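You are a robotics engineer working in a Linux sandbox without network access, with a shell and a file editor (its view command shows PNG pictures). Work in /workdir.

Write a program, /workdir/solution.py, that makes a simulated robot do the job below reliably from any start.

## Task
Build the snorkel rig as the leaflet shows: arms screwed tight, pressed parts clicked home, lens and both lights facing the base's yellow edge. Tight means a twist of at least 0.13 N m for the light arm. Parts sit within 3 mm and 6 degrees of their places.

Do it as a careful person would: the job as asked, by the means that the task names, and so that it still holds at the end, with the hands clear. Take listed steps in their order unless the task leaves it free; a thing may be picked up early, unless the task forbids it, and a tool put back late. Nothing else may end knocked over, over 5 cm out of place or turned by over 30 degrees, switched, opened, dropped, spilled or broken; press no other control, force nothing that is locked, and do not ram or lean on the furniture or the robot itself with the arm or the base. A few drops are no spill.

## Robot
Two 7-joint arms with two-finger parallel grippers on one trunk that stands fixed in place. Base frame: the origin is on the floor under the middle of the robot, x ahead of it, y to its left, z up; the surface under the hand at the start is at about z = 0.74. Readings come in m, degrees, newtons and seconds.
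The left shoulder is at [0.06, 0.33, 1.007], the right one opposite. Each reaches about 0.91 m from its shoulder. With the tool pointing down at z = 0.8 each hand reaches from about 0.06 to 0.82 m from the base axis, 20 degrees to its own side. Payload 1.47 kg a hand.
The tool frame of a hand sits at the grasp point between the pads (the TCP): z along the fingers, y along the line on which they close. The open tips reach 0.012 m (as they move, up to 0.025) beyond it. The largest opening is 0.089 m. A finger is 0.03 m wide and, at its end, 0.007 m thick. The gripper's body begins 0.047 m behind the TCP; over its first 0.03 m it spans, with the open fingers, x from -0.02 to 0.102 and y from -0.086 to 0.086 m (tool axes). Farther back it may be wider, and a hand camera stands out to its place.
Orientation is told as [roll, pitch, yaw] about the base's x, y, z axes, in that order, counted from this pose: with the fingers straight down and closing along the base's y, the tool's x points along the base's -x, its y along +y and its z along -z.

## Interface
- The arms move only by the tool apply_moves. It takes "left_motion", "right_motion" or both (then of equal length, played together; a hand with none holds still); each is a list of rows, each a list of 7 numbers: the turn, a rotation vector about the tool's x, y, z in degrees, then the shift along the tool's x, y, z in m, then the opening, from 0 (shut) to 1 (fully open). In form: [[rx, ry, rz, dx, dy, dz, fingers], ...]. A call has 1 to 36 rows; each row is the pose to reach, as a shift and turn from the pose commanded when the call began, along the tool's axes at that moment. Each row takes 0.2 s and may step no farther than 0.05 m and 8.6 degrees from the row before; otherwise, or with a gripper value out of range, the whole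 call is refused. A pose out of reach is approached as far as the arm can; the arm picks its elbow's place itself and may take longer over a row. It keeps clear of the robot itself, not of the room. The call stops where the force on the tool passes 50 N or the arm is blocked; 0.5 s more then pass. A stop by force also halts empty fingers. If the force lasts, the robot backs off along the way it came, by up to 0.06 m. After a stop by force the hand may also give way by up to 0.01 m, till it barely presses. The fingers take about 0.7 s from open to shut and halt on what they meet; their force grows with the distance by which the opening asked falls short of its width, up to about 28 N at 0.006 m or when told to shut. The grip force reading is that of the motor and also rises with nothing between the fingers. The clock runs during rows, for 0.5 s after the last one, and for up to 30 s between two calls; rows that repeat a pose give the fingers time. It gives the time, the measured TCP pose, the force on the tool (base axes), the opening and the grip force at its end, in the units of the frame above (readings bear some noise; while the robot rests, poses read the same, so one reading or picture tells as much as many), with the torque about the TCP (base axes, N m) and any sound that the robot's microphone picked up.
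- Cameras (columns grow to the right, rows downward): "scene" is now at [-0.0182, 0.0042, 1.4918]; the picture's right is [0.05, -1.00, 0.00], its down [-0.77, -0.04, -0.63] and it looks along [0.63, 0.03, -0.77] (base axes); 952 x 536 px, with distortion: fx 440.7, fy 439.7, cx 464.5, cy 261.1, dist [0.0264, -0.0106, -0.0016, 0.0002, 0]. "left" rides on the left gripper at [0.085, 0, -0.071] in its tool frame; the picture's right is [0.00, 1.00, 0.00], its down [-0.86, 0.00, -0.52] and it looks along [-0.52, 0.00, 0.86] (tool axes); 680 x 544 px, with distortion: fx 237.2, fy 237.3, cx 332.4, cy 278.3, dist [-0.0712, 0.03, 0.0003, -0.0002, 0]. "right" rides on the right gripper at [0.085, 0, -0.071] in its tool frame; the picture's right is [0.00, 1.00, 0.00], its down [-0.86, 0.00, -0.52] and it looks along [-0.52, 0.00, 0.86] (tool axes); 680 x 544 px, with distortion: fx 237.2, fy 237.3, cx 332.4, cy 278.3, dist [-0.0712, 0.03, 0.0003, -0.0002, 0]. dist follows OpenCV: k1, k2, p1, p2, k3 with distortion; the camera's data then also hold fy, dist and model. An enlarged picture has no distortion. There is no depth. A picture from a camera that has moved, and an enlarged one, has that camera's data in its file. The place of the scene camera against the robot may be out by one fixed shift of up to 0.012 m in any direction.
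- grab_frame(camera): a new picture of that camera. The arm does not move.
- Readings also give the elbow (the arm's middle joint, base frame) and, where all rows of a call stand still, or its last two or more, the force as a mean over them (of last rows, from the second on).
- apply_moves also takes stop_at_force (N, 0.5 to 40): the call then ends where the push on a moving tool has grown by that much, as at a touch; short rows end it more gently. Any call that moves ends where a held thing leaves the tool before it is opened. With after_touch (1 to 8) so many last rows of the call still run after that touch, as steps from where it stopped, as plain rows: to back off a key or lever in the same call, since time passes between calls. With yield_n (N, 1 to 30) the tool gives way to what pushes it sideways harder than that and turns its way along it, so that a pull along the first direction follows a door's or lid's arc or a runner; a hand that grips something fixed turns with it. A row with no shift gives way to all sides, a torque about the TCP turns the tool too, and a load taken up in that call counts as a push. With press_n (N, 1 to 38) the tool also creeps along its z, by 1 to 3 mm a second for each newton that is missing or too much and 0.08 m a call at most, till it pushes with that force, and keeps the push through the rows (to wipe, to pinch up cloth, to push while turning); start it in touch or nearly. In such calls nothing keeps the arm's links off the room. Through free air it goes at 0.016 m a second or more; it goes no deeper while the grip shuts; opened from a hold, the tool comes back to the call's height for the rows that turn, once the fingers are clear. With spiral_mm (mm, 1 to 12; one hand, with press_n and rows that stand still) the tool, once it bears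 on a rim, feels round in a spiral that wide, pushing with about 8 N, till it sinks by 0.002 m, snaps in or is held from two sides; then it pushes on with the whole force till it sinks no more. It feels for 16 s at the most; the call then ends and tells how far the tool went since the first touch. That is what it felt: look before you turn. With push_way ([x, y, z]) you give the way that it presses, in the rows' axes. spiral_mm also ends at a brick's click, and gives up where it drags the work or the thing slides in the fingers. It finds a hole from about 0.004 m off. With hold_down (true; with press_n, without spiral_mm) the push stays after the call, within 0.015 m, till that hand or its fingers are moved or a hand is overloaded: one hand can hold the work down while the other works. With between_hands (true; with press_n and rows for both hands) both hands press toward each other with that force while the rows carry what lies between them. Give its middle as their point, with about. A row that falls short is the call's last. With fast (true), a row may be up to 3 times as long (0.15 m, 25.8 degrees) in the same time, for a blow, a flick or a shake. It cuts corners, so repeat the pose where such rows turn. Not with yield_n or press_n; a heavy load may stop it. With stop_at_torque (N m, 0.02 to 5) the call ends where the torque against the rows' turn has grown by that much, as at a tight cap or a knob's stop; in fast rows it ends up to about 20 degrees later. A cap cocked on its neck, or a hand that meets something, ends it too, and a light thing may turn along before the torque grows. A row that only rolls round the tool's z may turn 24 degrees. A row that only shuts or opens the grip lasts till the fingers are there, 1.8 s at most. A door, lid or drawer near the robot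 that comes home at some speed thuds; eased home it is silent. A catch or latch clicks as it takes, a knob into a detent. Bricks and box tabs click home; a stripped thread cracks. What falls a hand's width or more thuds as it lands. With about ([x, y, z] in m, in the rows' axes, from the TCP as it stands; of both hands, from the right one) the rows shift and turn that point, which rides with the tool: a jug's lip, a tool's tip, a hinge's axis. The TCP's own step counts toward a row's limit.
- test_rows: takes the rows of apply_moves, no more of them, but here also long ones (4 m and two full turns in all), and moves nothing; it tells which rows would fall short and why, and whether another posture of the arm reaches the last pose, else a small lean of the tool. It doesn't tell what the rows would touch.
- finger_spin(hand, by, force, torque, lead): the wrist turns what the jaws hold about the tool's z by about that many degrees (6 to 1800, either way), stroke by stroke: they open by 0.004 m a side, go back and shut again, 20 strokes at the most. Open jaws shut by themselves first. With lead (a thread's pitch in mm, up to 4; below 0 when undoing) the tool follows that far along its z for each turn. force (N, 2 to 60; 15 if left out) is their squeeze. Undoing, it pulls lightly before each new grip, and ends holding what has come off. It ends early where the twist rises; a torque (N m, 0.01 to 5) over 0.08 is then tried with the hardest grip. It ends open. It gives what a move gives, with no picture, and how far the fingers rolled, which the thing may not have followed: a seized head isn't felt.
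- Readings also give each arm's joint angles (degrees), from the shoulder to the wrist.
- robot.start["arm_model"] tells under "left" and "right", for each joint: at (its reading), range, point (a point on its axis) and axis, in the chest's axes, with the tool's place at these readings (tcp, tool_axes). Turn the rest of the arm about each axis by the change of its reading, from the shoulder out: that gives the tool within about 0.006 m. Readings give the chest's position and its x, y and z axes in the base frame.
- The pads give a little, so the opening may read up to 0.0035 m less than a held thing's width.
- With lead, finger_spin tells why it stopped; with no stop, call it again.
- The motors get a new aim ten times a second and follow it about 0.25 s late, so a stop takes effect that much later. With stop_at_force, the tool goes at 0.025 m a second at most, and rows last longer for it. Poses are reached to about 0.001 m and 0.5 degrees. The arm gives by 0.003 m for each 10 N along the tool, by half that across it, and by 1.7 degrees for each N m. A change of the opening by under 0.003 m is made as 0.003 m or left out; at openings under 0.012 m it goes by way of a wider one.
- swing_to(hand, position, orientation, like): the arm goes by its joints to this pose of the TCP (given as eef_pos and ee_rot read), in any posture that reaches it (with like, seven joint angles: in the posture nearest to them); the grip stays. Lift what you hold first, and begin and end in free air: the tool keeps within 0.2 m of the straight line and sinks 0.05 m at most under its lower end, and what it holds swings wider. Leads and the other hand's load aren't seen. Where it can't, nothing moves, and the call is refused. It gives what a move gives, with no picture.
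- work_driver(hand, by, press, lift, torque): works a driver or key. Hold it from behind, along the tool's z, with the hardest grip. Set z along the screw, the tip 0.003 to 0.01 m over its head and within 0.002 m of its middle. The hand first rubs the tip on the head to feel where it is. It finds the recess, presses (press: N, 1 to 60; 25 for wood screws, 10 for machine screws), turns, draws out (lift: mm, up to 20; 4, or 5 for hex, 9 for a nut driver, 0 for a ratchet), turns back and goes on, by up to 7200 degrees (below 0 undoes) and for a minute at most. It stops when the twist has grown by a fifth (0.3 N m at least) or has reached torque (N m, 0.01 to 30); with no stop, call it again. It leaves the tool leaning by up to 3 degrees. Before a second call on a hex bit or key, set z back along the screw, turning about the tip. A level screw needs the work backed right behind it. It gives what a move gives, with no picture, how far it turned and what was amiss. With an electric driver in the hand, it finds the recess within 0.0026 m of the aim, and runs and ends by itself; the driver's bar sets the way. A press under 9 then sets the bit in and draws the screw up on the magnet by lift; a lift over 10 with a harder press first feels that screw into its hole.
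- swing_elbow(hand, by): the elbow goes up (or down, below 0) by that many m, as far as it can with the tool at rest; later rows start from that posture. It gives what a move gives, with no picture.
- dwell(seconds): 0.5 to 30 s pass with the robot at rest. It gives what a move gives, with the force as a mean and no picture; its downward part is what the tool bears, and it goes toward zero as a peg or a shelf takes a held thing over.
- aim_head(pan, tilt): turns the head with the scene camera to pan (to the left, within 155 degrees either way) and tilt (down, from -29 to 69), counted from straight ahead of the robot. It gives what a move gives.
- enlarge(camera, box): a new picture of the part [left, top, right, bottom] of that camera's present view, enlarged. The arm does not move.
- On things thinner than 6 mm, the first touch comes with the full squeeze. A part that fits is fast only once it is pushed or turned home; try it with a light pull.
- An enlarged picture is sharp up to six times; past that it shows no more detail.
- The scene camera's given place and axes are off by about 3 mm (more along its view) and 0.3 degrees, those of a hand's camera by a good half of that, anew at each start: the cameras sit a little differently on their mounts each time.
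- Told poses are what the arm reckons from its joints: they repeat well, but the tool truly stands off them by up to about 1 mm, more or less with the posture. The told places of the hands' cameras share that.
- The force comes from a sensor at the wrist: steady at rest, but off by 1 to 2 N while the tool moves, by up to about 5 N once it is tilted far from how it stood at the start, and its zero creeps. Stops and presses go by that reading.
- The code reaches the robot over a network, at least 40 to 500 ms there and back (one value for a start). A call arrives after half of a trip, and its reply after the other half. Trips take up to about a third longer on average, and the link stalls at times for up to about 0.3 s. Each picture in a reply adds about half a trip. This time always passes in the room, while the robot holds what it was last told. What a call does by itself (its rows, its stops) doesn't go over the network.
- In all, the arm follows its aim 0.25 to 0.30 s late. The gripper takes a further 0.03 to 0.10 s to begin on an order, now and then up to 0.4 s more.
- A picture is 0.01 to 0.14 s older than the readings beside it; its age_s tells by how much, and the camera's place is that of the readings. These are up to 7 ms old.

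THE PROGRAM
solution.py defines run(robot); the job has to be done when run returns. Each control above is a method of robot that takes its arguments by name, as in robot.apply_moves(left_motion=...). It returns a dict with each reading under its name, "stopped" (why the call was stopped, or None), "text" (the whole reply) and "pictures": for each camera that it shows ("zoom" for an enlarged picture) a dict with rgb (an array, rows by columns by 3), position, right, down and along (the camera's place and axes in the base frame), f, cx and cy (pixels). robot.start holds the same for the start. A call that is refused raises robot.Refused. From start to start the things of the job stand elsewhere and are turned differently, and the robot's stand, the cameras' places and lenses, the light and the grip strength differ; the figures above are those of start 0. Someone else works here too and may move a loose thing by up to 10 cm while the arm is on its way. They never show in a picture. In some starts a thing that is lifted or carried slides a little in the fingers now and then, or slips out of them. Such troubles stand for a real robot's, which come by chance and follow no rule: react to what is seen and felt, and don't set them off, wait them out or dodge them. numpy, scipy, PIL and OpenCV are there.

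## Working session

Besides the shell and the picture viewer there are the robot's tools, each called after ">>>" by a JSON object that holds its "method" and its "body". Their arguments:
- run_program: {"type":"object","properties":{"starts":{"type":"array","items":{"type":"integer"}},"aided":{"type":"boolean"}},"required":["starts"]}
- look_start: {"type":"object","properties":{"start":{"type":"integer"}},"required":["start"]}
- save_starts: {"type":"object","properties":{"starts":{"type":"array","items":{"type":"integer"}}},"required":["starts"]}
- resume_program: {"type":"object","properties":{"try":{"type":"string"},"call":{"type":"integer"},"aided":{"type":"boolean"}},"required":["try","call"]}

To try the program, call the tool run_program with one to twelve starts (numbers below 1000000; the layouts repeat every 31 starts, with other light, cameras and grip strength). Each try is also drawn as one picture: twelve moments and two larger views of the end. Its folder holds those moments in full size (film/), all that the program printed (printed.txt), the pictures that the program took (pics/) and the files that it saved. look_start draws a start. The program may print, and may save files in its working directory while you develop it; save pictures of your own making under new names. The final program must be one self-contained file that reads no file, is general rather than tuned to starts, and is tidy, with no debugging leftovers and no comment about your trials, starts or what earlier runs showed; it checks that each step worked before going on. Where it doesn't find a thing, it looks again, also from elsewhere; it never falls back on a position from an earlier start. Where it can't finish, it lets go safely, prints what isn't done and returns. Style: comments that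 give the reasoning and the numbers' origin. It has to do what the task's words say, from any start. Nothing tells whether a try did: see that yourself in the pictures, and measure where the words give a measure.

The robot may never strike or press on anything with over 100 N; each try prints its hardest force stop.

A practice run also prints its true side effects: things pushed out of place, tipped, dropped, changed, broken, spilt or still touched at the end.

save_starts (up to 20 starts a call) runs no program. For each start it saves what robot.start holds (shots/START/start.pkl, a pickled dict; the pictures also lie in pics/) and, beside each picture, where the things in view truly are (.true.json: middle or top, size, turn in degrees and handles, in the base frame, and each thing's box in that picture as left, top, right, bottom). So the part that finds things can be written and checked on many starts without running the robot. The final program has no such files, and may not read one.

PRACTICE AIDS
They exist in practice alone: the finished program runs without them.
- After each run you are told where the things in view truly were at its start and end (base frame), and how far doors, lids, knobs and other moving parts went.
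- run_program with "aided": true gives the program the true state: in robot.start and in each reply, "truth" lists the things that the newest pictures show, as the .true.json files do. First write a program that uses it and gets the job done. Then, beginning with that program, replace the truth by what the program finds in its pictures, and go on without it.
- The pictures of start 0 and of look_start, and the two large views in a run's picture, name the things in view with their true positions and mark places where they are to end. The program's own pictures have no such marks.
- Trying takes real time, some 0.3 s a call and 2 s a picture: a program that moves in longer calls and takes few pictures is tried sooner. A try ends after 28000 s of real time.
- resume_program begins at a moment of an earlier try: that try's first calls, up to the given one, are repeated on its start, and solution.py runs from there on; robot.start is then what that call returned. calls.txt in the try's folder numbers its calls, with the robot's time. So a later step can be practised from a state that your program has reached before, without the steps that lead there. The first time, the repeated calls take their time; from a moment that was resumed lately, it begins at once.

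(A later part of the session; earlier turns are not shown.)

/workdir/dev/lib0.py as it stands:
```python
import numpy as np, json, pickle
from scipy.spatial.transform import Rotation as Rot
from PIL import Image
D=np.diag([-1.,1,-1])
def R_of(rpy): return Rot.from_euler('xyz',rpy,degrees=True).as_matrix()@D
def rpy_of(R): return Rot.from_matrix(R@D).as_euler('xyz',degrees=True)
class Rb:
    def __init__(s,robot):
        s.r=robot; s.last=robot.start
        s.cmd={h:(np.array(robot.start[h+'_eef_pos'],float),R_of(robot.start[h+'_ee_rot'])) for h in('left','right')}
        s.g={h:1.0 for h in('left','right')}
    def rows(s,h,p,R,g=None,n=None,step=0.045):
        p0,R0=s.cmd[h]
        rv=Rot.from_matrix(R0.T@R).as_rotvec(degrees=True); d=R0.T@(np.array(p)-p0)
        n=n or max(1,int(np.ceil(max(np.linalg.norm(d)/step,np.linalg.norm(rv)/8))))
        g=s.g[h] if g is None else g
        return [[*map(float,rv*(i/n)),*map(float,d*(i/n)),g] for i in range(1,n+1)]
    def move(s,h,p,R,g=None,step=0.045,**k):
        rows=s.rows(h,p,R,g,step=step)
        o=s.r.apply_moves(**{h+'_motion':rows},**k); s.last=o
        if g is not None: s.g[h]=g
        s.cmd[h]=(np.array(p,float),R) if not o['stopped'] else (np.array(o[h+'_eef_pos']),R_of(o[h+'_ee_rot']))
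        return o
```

View /workdir/pics/leaf.png

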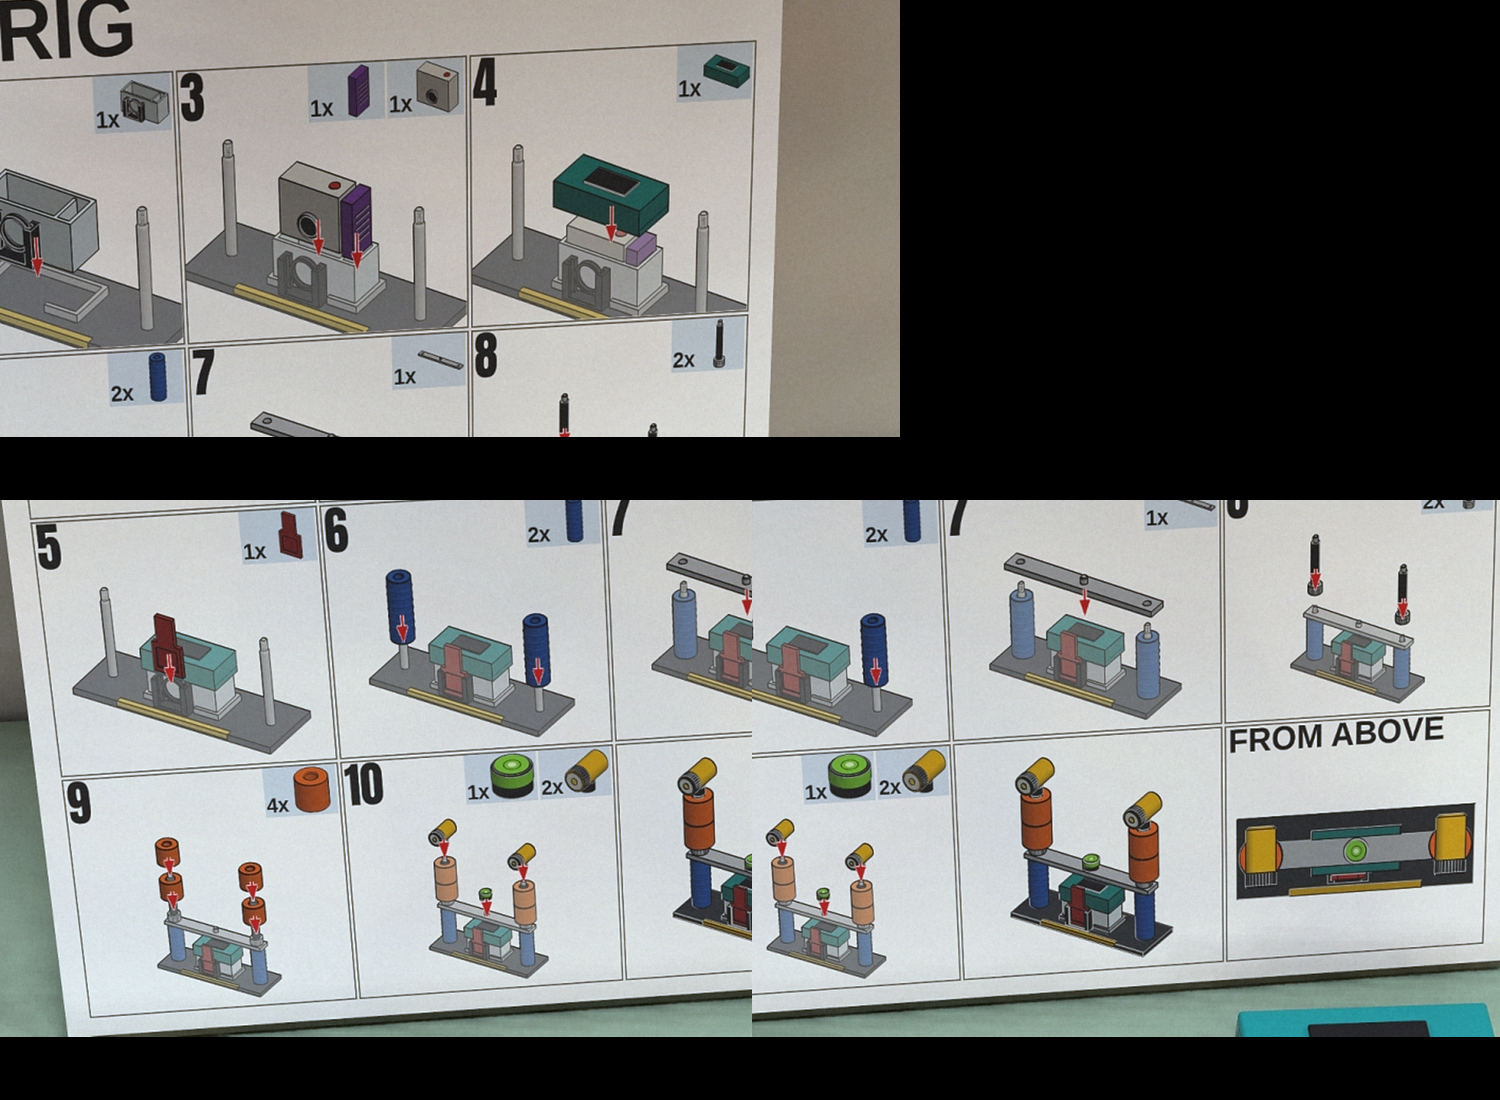

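```bash
cd /workdir; cat >> dev/lib0.py <<'EOF'
CAM_T=np.array([0.085,0,-0.071])
CAM_R=np.array([[0,1,0],[-0.856,0,-0.517],[-0.517,0,0.856]]).T   # columns right, down, along in tool axes
def project(pic,P):
    Rc=np.array([pic['right'],pic['down'],pic['along']]); q=(np.atleast_2d(P)-pic['position'])@Rc.T
    x,y=q[:,0]/q[:,2],q[:,1]/q[:,2]
    if 'dist' in pic:
        k1,k2,p1,p2,k3=pic['dist']; r2=x*x+y*y; k=1+k1*r2+k2*r2*r2+k3*r2**3
        x,y=x*k+2*p1*x*y+p2*(r2+2*x*x),y*k+p1*(r2+2*y*y)+2*p2*x*y
    return np.c_[pic['f']*x+pic['cx'],pic.get('fy',pic['f'])*y+pic['cy']]
def campic(b,h):
    p,R=np.array(b.last[h+'_eef_pos']),R_of(b.last[h+'_ee_rot']); c=dict(b.r.start['pictures'][h]); M=R@CAM_R
    c.update(position=p+R@CAM_T,right=M[:,0],down=M[:,1],along=M[:,2]); return c
def zoom(b,h,P,rad):
    c=campic(b,h); u=project(c,P)[0]; w=c['f']*rad/np.linalg.norm(np.array(P)-c['position'])
    w=max(w,46); box=[u[0]-w*1.25,u[1]-w,u[0]+w*1.25,u[1]+w]
    box=[int(max(0,box[0])),int(max(0,box[1])),int(min(680,box[2])),int(min(544,box[3]))]
    o=b.r.enlarge(camera=h,box=box); return o
def turn_move(b,h,p,yaw,pitch=0,g=None):
    # unwrapped yaw kept in b.yaw
    y0=b.yaw[h]; n=max(1,int(np.ceil(abs(yaw-y0)/150)))
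    p0=b.cmd[h][0].copy()
    for i in range(1,n+1):
        y=y0+(yaw-y0)*i/n
        R=Rot.from_euler('z',y,degrees=True).as_matrix()@R_of([0,pitch,0])
        o=b.move(h,p0+(np.array(p)-p0)*i/n,R,g)
    b.yaw[h]=yaw
    return o
EOF
cat dev/lib0.py > solution.py; cat >> solution.py <<'EOF'
def run(robot):
    b=Rb(robot); b.yaw={'left':0,'right':0}
    T={}
    for t in robot.start['truth']: T.setdefault(t['name'],[]).append(t)
    log=[]
    def view(h,name,P,yaw,rad,dist=0.16,pitch=0,ang=12):
        R=Rot.from_euler('z',yaw,degrees=True).as_matrix()@R_of([0,pitch,0])
        a=np.radians(ang); d=R@np.array([-np.sin(a),0,np.cos(a)])
        p=np.array(P)-d*dist-R@CAM_T
        cur=b.cmd[h][0]
        if np.linalg.norm(cur[:2]-p[:2])>0.2 or abs(yaw-b.yaw[h])>5:
            b.move(h,[cur[0],cur[1],max(cur[2],0.93)],b.cmd[h][1])
            turn_move(b,h,[p[0],p[1],max(p[2],0.93)],yaw,pitch)
        o=turn_move(b,h,p,yaw,pitch)
        z=zoom(b,h,P,rad)
        print(name,h,yaw,np.round(p,3),o['stopped'],o[h+'_eef_pos'],o[h+'_ee_rot'],o[h+'_joint angles'],[ (k,v) for k,v in o.items() if 'allow' in k or 'short' in k])
        log.append(dict(name=name,hand=h,pic=z['pictures']['zoom'],pos=z[h+'_eef_pos'],rot=z[h+'_ee_rot'],q=z[h+'_joint angles']))
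    b.move('left',[0.35,0.45,1.05],R_of([0,0,0]))
    c=lambda n,i=0: np.array(T[n][i]['centre'])
    for yaw in (0,-90,-180,90-360):
        yaw=-yaw
        view('right','housing',c('dive housing'),yaw,0.055,ang=25,dist=0.17)
    print(robot.test_rows(right_motion=[[0,0,0,-0.6,0,0,1]])['text'])
    print(robot.test_rows(right_motion=[[0,0,170,0,0,0,1]]))
    pickle.dump(log,open('log.pkl','wb'))
EOF
```

```text
(no output)
```

>>> {"method": "run_program", "body": {"starts": [1], "aided": true}}

```text
start 1: the program crashed; ended at 6 s after 3 calls; force stops 0; side effects: none; picture: runs/005_start1/film.png
truly, at the start (base frame, m): rig base middle [0.547, -0.07, 0.797], turned -90.0 degrees; white dive camera middle [0.378, -0.163, 0.766], turned -53.0 degrees; anti-fog cartridge middle [0.447, -0.514, 0.766], turned -69.0 degrees; dive filter middle [0.626, -0.331, 0.78], turned -84.0 degrees; bridge bar middle [0.66, -0.045, 0.759], turned -108.0 degrees; blue grip middle [0.687, 0.133, 0.782], turned 78.0 degrees; orange float middle [0.797, 0.161, 0.761], turned -73.0 degrees; orange float middle [0.43, -0.021, 0.761], turned 152.0 degrees; blue grip middle [0.429, 0.085, 0.782], turned 15.0 degrees; orange float middle [0.675, -0.489, 0.761], turned 4.0 degrees; orange float middle [0.615, -0.414, 0.761], turned 152.0 degrees; dive housing middle [0.465, -0.323, 0.761], turned 125.0 degrees; housing lid middle [0.718, -0.256, 0.753], turned 87.0 degrees; bubble level middle [0.542, -0.505, 0.748], turned -178.0 degrees; light arm middle [0.638, 0.313, 0.809], turned -104.0 degrees; dive light middle [0.544, 0.379, 0.765], turned 109.0 degrees
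truly, at the end (base frame, m): rig base middle [0.547, -0.07, 0.797], turned -90.0 degrees; white dive camera middle [0.378, -0.163, 0.766], turned -53.0 degrees; anti-fog cartridge middle [0.447, -0.514, 0.766], turned -69.0 degrees; dive filter middle [0.626, -0.331, 0.78], turned -84.0 degrees; bridge bar middle [0.66, -0.045, 0.759], turned -108.0 degrees; blue grip middle [0.687, 0.133, 0.782], turned 78.0 degrees; orange float middle [0.797, 0.161, 0.761], turned -73.0 degrees; orange float middle [0.43, -0.021, 0.761], turned 152.0 degrees; blue grip middle [0.429, 0.085, 0.782], turned 15.0 degrees; orange float middle [0.675, -0.489, 0.761], turned 4.0 degrees; orange float middle [0.615, -0.414, 0.761], turned 152.0 degrees; dive housing middle [0.536, -0.301, 0.761], turned 127.0 degrees; housing lid middle [0.718, -0.256, 0.753], turned 87.0 degrees; bubble level middle [0.542, -0.505, 0.748], turned -178.0 degrees; light arm middle [0.638, 0.313, 0.809], turned -104.0 degrees; dive light middle [0.544, 0.379, 0.765], turned 109.0 degrees
housing right 0 [ 0.478 -0.323  0.844] None [0.4787, -0.3217, 0.8438] [0.0, -0.1, 0.1] [95.8, -23.3, -93.6, 136.0, -32.5, 47.2, -154.8] [("right joints allow a turn about the tool's z of", [350.0, -40.0])]
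Traceback (most recent call last):
  File "solution.py", line 72, in run
    view('right','housing',c('dive housing'),yaw,0.055,ang=25,dist=0.17)
    ~~~~^^^^^^^^^^^^^^^^^^^^^^^^^^^^^^^^^^^^^^^^^^^^^^^^^^^^^^^^^^^^^^^^
  File "solution.py", line 67, in view
    log.append(dict(name=name,hand=h,pic=z['pictures']['zoom'],pos=z[h+'_eef_pos'],rot=z[h+'_ee_rot'],q=z[h+'_joint angles']))
                                                                   ~^^^^^^^^^^^^^^
KeyError: 'right_eef_pos'
```

```bash
cd /workdir; cat dev/lib0.py > solution.py; cat >> solution.py <<'EOF'
def run(robot):
    b=Rb(robot); b.yaw={'left':0,'right':0}
    T={}
    def upd(tr):
        T.clear()
        for t in tr: T.setdefault(t['name'],[]).append(t)
    upd(robot.start['truth'])
    log=[]
    def view(h,name,P,yaw,rad,dist=0.17,pitch=0,ang=25):
        R=Rot.from_euler('z',yaw,degrees=True).as_matrix()@R_of([0,pitch,0])
        a=np.radians(ang); d=R@np.array([-np.sin(a),0,np.cos(a)])
        p=np.array(P)-d*dist-R@CAM_T
        cur=b.cmd[h][0]
        if np.linalg.norm(cur[:2]-p[:2])>0.02 or abs(yaw-b.yaw[h])>5:
            b.move(h,[cur[0],cur[1],max(cur[2],0.91)],b.cmd[h][1])
            turn_move(b,h,[p[0],p[1],max(p[2],0.91)],yaw,pitch)
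        o=turn_move(b,h,p,yaw,pitch)
        z=zoom(b,h,P,rad)
        print(len(log),name,h,yaw,np.round(p,3),o['stopped'],o[h+'_eef_pos'],o[h+'_ee_rot'],o[h+'_joint angles'])
        log.append(dict(name=name,hand=h,pic=z['pictures']['zoom'],pos=o[h+'_eef_pos'],rot=o[h+'_ee_rot'],q=o[h+'_joint angles'],truth=z.get('truth')))
        pickle.dump(log,open('log.pkl','wb'))
    b.move('left',[0.35,0.45,1.05],R_of([0,0,0]))
    c=lambda n,i=0: np.array(T[n][i]['centre'])
    view('right','housing',c('dive housing'),0,0.1)
    upd(robot.grab_frame(camera='right')['truth'])
    H=c('dive housing'); upd(robot.start['truth'])
    for yaw in (-20,-100,-170,-250):
        view('right','housing',H,yaw,0.055)
    for yaw in (-250,-150,-60): view('right','camera',c('white dive camera'),yaw,0.05,ang=35,dist=0.18)
    for yaw in (-40,-130,-220,-300): view('right','cart',c('anti-fog cartridge'),yaw,0.04,ang=35,dist=0.18)
    for yaw in (-200,-20): view('right','level',c('bubble level'),yaw,0.025,ang=35,dist=0.16)
    for yaw in (-20,-110,-200): view('right','filter',c('dive filter'),yaw,0.05,ang=35,dist=0.18)
    for yaw in (-130,-30): view('right','lid',c('housing lid'),yaw,0.055,ang=30,dist=0.17)
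    view('right','float',[0.615,-0.414,0.761],-30,0.04,ang=20)
    for yaw in (-10,-100,-190,-280): view('right','base',c('rig base'),yaw,0.14,ang=25,dist=0.24)
    view('right','base',c('rig base')*[1,1,0]+[0,0,0.75],-180,0.06,ang=20,dist=0.2)
    view('right','post',c('rig base')*[1,1,0]+[0,-0.1,0.845],-60,0.02,ang=40,dist=0.17)
    view('right','bar',c('bridge bar'),-20,0.13,ang=20,dist=0.22)
    turn_move(b,'right',[0.4,-0.45,1.05],-90)
    for yaw in (10,100,190,280): view('left','light',c('dive light'),yaw,0.045,ang=35,dist=0.2)
    for yaw in (180,45): view('left','arm',c('light arm'),yaw,0.08,ang=35,dist=0.22)
    view('left','grip',[0.429,0.085,0.782],30,0.06,ang=30,dist=0.2)
    o=robot.grab_frame(camera='left')
    o=robot.grab_frame(camera='scene')
    print(robot.test_rows(right_motion=[[0,0,0,-0.6,0,0,1]]))
    print(robot.test_rows(right_motion=[[0,0,170,0,0,0,1]]))
EOF
```

```text
(no output)
```

>>> {"method": "run_program", "body": {"starts": [1], "aided": true}}

```text
start 1: the program ran to its end; ended at 211 s after 144 calls; force stops 0; side effects: none; picture: runs/006_start1/film.png
truly, at the start (base frame, m): rig base middle [0.547, -0.07, 0.797], turned -90.0 degrees; white dive camera middle [0.378, -0.163, 0.766], turned -53.0 degrees; anti-fog cartridge middle [0.447, -0.514, 0.766], turned -69.0 degrees; dive filter middle [0.626, -0.331, 0.78], turned -84.0 degrees; bridge bar middle [0.66, -0.045, 0.759], turned -108.0 degrees; blue grip middle [0.687, 0.133, 0.782], turned 78.0 degrees; orange float middle [0.797, 0.161, 0.761], turned -73.0 degrees; orange float middle [0.43, -0.021, 0.761], turned 152.0 degrees; blue grip middle [0.429, 0.085, 0.782], turned 15.0 degrees; orange float middle [0.675, -0.489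, 0.761], turned 4.0 degrees; orange float middle [0.615, -0.414, 0.761], turned 152.0 degrees; dive housing middle [0.465, -0.323, 0.761], turned 125.0 degrees; housing lid middle [0.718, -0.256, 0.753], turned 87.0 degrees; bubble level middle [0.542, -0.505, 0.748], turned -178.0 degrees; light arm middle [0.638, 0.313, 0.809], turned -104.0 degrees; dive light middle [0.544, 0.379, 0.765], turned 109.0 degrees
truly, at the end (base frame, m): rig base middle [0.547, -0.07, 0.797], turned -90.0 degrees; white dive camera middle [0.378, -0.163, 0.766], turned -53.0 degrees; anti-fog cartridge middle [0.447, -0.514, 0.766], turned -69.0 degrees; dive filter middle [0.626, -0.331, 0.78], turned -84.0 degrees; bridge bar middle [0.66, -0.045, 0.759], turned -108.0 degrees; blue grip middle [0.687, 0.133, 0.782], turned 78.0 degrees; orange float middle [0.797, 0.161, 0.761], turned -73.0 degrees; orange float middle [0.43, -0.021, 0.761], turned 152.0 degrees; blue grip middle [0.429, 0.085, 0.782], turned 15.0 degrees; orange float middle [0.675, -0.489, 0.761], turned 4.0 degrees; orange float middle [0.615, -0.414, 0.761], turned 152.0 degrees; dive housing middle [0.465, -0.323, 0.761], turned 125.0 degrees; housing lid middle [0.718, -0.256, 0.753], turned 87.0 degrees; bubble level middle [0.542, -0.505, 0.748], turned -178.0 degrees; light arm middle [0.638, 0.313, 0.809], turned -104.0 degrees; dive light middle [0.544, 0.379, 0.765], turned 109.0 degrees
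0.032, 0.062, 0.045], 'yaw': 109.0, 'tilt': 89, 'foot_top_z': [0.739, 0.79]}], 'pictures': {}}
{'stopped': None, 'text': 'every row is in reach', 'every row is in reach': '', 'truth': [{'name': 'rig base', 'centre': [0.547, -0.07, 0.797], 'size': [0.25, 0.082, 0.114], 'yaw': -90.0, 'tilt': 0, 'foot_top_z': [0.74, 0.854]}, {'name': 'white dive camera', 'centre': [0.378, -0.163, 0.766], 'size': [0.062, 0.03, 0.052], 'yaw': -53.0, 'tilt': 0, 'foot_top_z': [0.74, 0.792]}, {'name': 'anti-fog cartridge', 'centre': [0.447, -0.514, 0.766], 'size': [0.012, 0.029, 0.052], 'yaw': -69.0, 'tilt': 0, 'foot_top_z': [0.74, 0.792]}, {'name': 'dive filter', 'centre': [0.626, -0.331, 0.78], 'size': [0.036, 0.005, 0.068], 'yaw': -84.0, 'tilt': 0, 'foot_top_z': [0.746, 0.814]}, {'name': 'bridge bar', 'centre': [0.66, -0.045, 0.759], 'size': [0.232, 0.028, 0.017], 'yaw': -108.0, 'tilt': 6, 'foot_top_z': [0.74, 0.778]}, {'name': 'blue grip', 'centre': [0.687, 0.133, 0.782], 'size': [0.03, 0.03, 0.085], 'yaw': 78.0, 'tilt': 0, 'foot_top_z': [0.74, 0.825]}, {'name': 'orange float', 'centre': [0.797, 0.161, 0.761], 'size': [0.046, 0.046, 0.042], 'yaw': -73.0, 'tilt': 0, 'foot_top_z': [0.74, 0.782]}, {'name': 'orange float', 'centre': [0.43, -0.021, 0.761], 'size': [0.046, 0.046, 0.042], 'yaw': 152.0, 'tilt': 0, 'foot_top_z': [0.74, 0.782]}, {'name': 'blue grip', 'centre': [0.429, 0.085, 0.782], 'size': [0.03, 0.03, 0.085], 'yaw': 15.0, 'tilt': 0, 'foot_top_z': [0.74, 0.825]}, {'name': 'orange float', 'centre': [0.675, -0.489, 0.761], 'size': [0.046, 0.046, 0.042], 'yaw': 4.0, 'tilt': 0, 'foot_top_z': [0.74, 0.782]}, {'name': 'orange float', 'centre': [0.615, -0.414, 0.761], 'size': [0.046, 0.046, 0.042], 'yaw': 152.0, 'tilt': 0, 'foot_top_z': [0.74, 0.782]}, {'name': 'dive housing', 'centre': [0.465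, -0.323, 0.761], 'size': [0.086, 0.051, 0.042], 'yaw': 125.0, 'tilt': 0, 'foot_top_z': [0.74, 0.782]}, {'name': 'housing lid', 'centre': [0.718, -0.256, 0.753], 'size': [0.093, 0.045, 0.026], 'yaw': 87.0, 'tilt': 0, 'foot_top_z': [0.74, 0.766]}, {'name': 'bubble level', 'centre': [0.542, -0.505, 0.748], 'size': [0.026, 0.026, 0.017], 'yaw': -178.0, 'tilt': 0, 'foot_top_z': [0.74, 0.757]}, {'name': 'light arm', 'centre': [0.638, 0.313, 0.809], 'size': [0.026, 0.026, 0.114], 'yaw': -104.0, 'tilt': 0, 'foot_top_z': [0.752, 0.866]}, {'name': 'dive light', 'centre': [0.544, 0.379, 0.765], 'size': [0.032, 0.062, 0.045], 'yaw': 109.0, 'tilt': 89, 'foot_top_z': [0.739, 0.79]}], 'pictures': {}}
```

```bash
cd /workdir; grep -av "^{" runs/006_start1/printed.txt | cut -c1-170; cat > dev/mont.py <<'EOF'
import sys,pickle,numpy as np
from PIL import Image, ImageDraw
def mont(ims,out,cols=2,w=680,gain=1.3,labels=None):
    h=int(w*0.8); rows=(len(ims)+cols-1)//cols
    W=Image.new('RGB',(cols*w,rows*h))
    for i,a in enumerate(ims):
        im=Image.fromarray((np.asarray(a)[...,:3].astype(float)*gain).clip(0,255).astype('uint8')); im.thumbnail((w,h),Image.LANCZOS)
        ImageDraw.Draw(im).text((4,4),str(labels[i] if labels else i),fill=(255,255,0))
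        W.paste(im,((i%cols)*w,(i//cols)*h))
    W.save(out)
if __name__=='__main__':
    log=pickle.load(open(sys.argv[1],'rb')); idx=eval(sys.argv[2]); idx=list(idx)
    mont([log[i]['pic']['rgb'] for i in idx],'pics/m.png',cols=int(sys.argv[3]) if len(sys.argv)>3 else 2,labels=idx,gain=1.5)
EOF
python3 dev/mont.py runs/006_start1/log.pkl "[1,2,3,4]"
```

```text
0 housing right 0 [ 0.478 -0.323  0.844] None [0.4777, -0.3231, 0.8444] [0.0, 0.1, 0.0] [95.2, -25.3, -92.9, 135.8, -34.7, 48.5, -153.3]
1 housing right -20 [ 0.477 -0.327  0.844] None [0.4766, -0.3282, 0.844] [-0.1, 0.1, -20.1] [94.7, -18.8, -93.8, 136.8, -26.9, 45.4, -139.5]
2 housing right -100 [ 0.463 -0.336  0.844] None [0.4626, -0.3362, 0.8442] [-0.1, 0.0, -100.0] [63.4, -3.1, -64.4, 140.8, -4.3, 40.7, -77.7]
3 housing right -170 [ 0.452 -0.325  0.844] None [0.4514, -0.3257, 0.8441] [0.0, 0.0, -170.0] [46.3, -4.7, -45.8, 143.1, -5.2, 40.4, -5.4]
4 housing right -250 [ 0.461 -0.311  0.844] None [0.46, -0.3113, 0.8442] [0.2, -0.1, 110.1] [35.9, -2.0, -33.3, 141.2, -1.6, 40.7, 73.8]
5 camera right -250 [ 0.384 -0.18   0.842] None [0.3838, -0.1804, 0.8425] [0.1, -0.1, 110.1] [44.0, -10.0, -19.6, 149.9, -5.0, 39.7, 98.4]
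6 camera right -150 [ 0.394 -0.154  0.842] None [0.394, -0.1542, 0.843] [0.0, -0.2, -150.1] [61.7, -6.7, -34.2, 145.8, -5.8, 40.2, 2.3]
7 camera right -60 [ 0.369 -0.147  0.842] None [0.369, -0.1474, 0.8425] [-0.2, 0.0, -60.0] [80.3, -13.8, -50.8, 149.1, -16.3, 41.1, -77.1]
8 cart right -40 [ 0.433 -0.502  0.842] None [0.4322, -0.5016, 0.8424] [-0.2, 0.2, -39.9] [68.1, -41.4, -88.8, 135.4, -50.9, 58.7, -127.6]
9 cart right -130 [ 0.459 -0.5    0.842] None [0.4583, -0.4998, 0.8426] [-0.1, 0.0, -129.9] [81.3, -17.4, -103.6, 133.7, -24.2, 44.9, -55.2]
10 cart right -220 [ 0.461 -0.526  0.842] None [0.461, -0.5258, 0.8424] [0.0, -0.3, 140.1] [38.2, 15.2, -65.2, 131.0, 19.8, 44.5, -0.7]
11 cart right -300 [ 0.438 -0.53   0.842] None [0.4377, -0.53, 0.8418] [0.0, 0.0, 60.1] [35.8, 7.1, -63.9, 135.8, 9.6, 41.4, 84.8]
12 level right -200 [ 0.548 -0.507  0.808] None [0.5484, -0.5072, 0.8081] [-0.1, -0.2, 160.0] [20.6, 29.6, -43.6, 115.0, 28.2, 46.5, -19.4]
13 level right -20 [ 0.536 -0.503  0.808] None [0.5351, -0.5021, 0.8078] [0.0, 0.0, -20.1] [-43.9, 21.7, 24.8, 119.6, -13.5, 41.4, -170.4]
14 filter right -20 [ 0.609 -0.325  0.856] None [0.6086, -0.325, 0.8563] [0.0, 0.0, -20.0] [-27.0, 25.1, 30.8, 106.8, -15.9, 52.4, -148.7]
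15 filter right -110 [ 0.632 -0.314  0.856] None [0.6319, -0.3148, 0.8555] [0.0, 0.0, -110.0] [-15.1, 27.5, 19.3, 100.7, -10.9, 53.7, -61.4]
16 filter right -200 [ 0.643 -0.337  0.856] None [0.6429, -0.3379, 0.8566] [-0.1, -0.2, 160.0] [-4.9, 28.2, 4.8, 97.6, -2.6, 54.5, 20.9]
17 lid right -130 [ 0.718 -0.256  0.829] None [0.7176, -0.256, 0.8285] [-0.1, -0.1, -130.0] [-3.6, 47.4, 15.3, 71.9, -12.8, 62.5, -37.0]
18 lid right -30 [ 0.718 -0.256  0.829] None [0.7171, -0.2559, 0.8286] [0.0, 0.0, -29.8] [-14.1, 51.0, 32.5, 71.4, -27.5, 65.2, -130.0]
19 float right -30 [ 0.638 -0.427  0.85 ] None [0.6379, -0.4279, 0.8491] [0.0, 0.0, -29.9] [-37.1, 33.7, 33.3, 96.6, -21.6, 56.2, -146.1]
20 base right -10 [ 0.531 -0.067  0.944] None [0.5299, -0.0677, 0.9433] [0.1, -0.1, -10.1] [-15.5, 20.9, 51.1, 102.8, -17.8, 64.7, -128.4]
21 base right -100 [ 0.55  -0.054  0.944] None [0.5494, -0.0542, 0.9435] [-0.2, 0.1, -100.2] [0.2, 22.0, 34.5, 96.4, -13.2, 65.8, -41.7]
22 base right -190 [ 0.563 -0.073  0.944] None [0.5626, -0.0733, 0.9436] [-0.1, -0.2, 170.2] [9.9, 20.2, 20.0, 96.0, -7.2, 65.2, 41.7]
23 base right -280 [ 0.544 -0.086  0.944] None [0.5435, -0.0865, 0.9434] [0.0, 0.0, 79.9] [19.2, 14.8, 8.4, 102.4, -2.4, 62.9, 128.4]
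24 base right -180 [ 0.53  -0.07   0.867] None [0.5297, -0.0694, 0.8665] [0.0, 0.0, -180.0] [8.8, 20.5, 22.2, 109.4, -9.7, 52.0, 35.7]
25 post right -60 [ 0.535 -0.149  0.904] None [0.5346, -0.149, 0.9045] [0.0, 0.0, -60.0] [-10.7, 13.0, 33.6, 114.1, -8.7, 55.3, -92.9]
26 bar right -20 [ 0.669 -0.048  0.895] None [0.6695, -0.0482, 0.8948] [0.0, 0.1, -20.1] [5.6, 50.3, 34.9, 61.7, -27.0, 75.4, -123.0]
27 light left 10 [0.515 0.374 0.858] None [0.5147, 0.373, 0.8577] [0.0, -0.1, 10.1] [101.4, -24.2, -103.7, 127.5, -30.9, 50.7, -152.7]
28 light left 100 [0.549 0.35  0.858] None [0.5493, 0.349, 0.8579] [0.1, 0.2, 99.8] [123.8, -21.0, -123.0, 120.5, -22.7, 50.0, -66.1]
29 light left 190 [0.573 0.384 0.858] None [0.5736, 0.3832, 0.8575] [-0.1, -0.2, -170.2] [134.5, -21.8, -137.3, 114.4, -19.0, 50.9, 17.2]
30 light left 280 [0.539 0.408 0.858] None [0.5396, 0.4079, 0.8572] [-0.1, -0.2, -80.2] [137.1, -13.6, -145.2, 122.2, -10.3, 47.1, 98.1]
31 arm left 180 [0.679 0.313 0.918] None [0.6792, 0.3128, 0.918] [0.1, 0.2, -180.0] [149.8, -39.5, -134.8, 80.9, -28.4, 71.0, 17.6]
32 arm left 45 [0.609 0.284 0.918] None [0.6086, 0.2833, 0.9187] [0.0, -0.1, 44.8] [127.0, -43.4, -104.4, 99.6, -44.1, 73.2, -102.0]
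33 grip left 30 [0.416 0.078 0.884] None [0.4156, 0.0771, 0.8838] [0.3, 0.1, 29.9] [129.6, -32.8, -87.9, 128.8, -38.9, 59.6, -85.5]
```

View /workdir/pics/m.png

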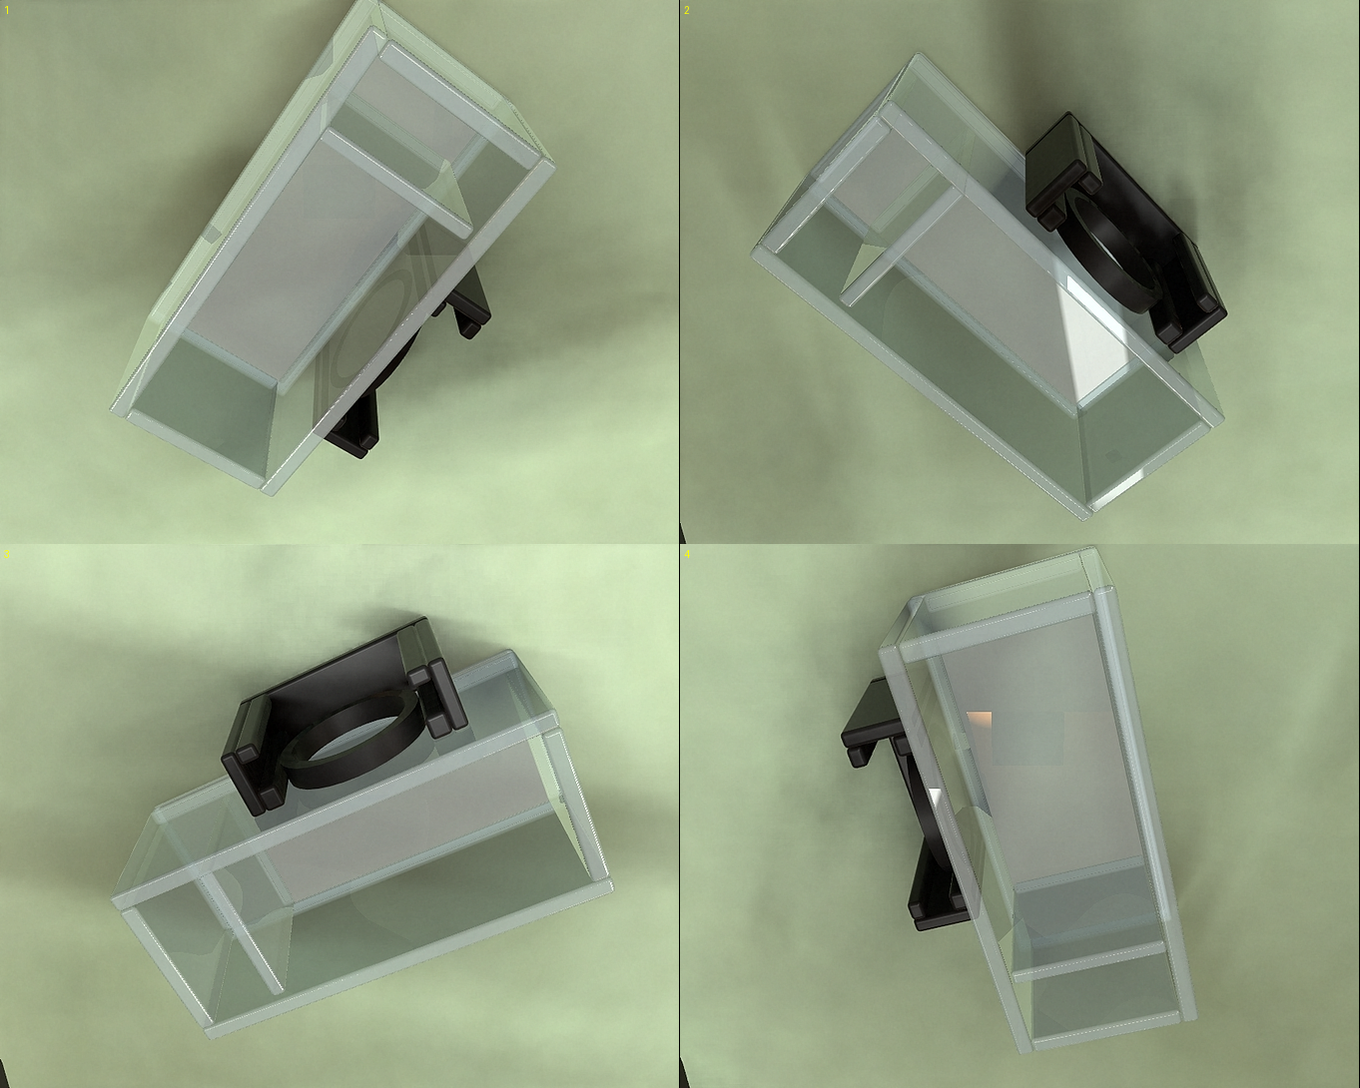

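```bash
cd /workdir; python3 - <<'EOF'
import sys; sys.path.insert(0,'dev')
from mont import *
log=pickle.load(open('runs/006_start1/log.pkl','rb'))
for n,idx in (('a',[5,6,7,8,9,10,11,12,13,14,15,16]),('b',[17,18,19,24,25,26,27,28,29,30,31,33])):
    mont([log[i]['pic']['rgb'] for i in idx],f'pics/m{n}.png',cols=4,w=480,labels=idx,gain=1.5)
print(log[5]['pic']['rgb'].shape, log[5]['pic']['f'])
EOF
```

```text
(545, 680, 3) 966.5
```

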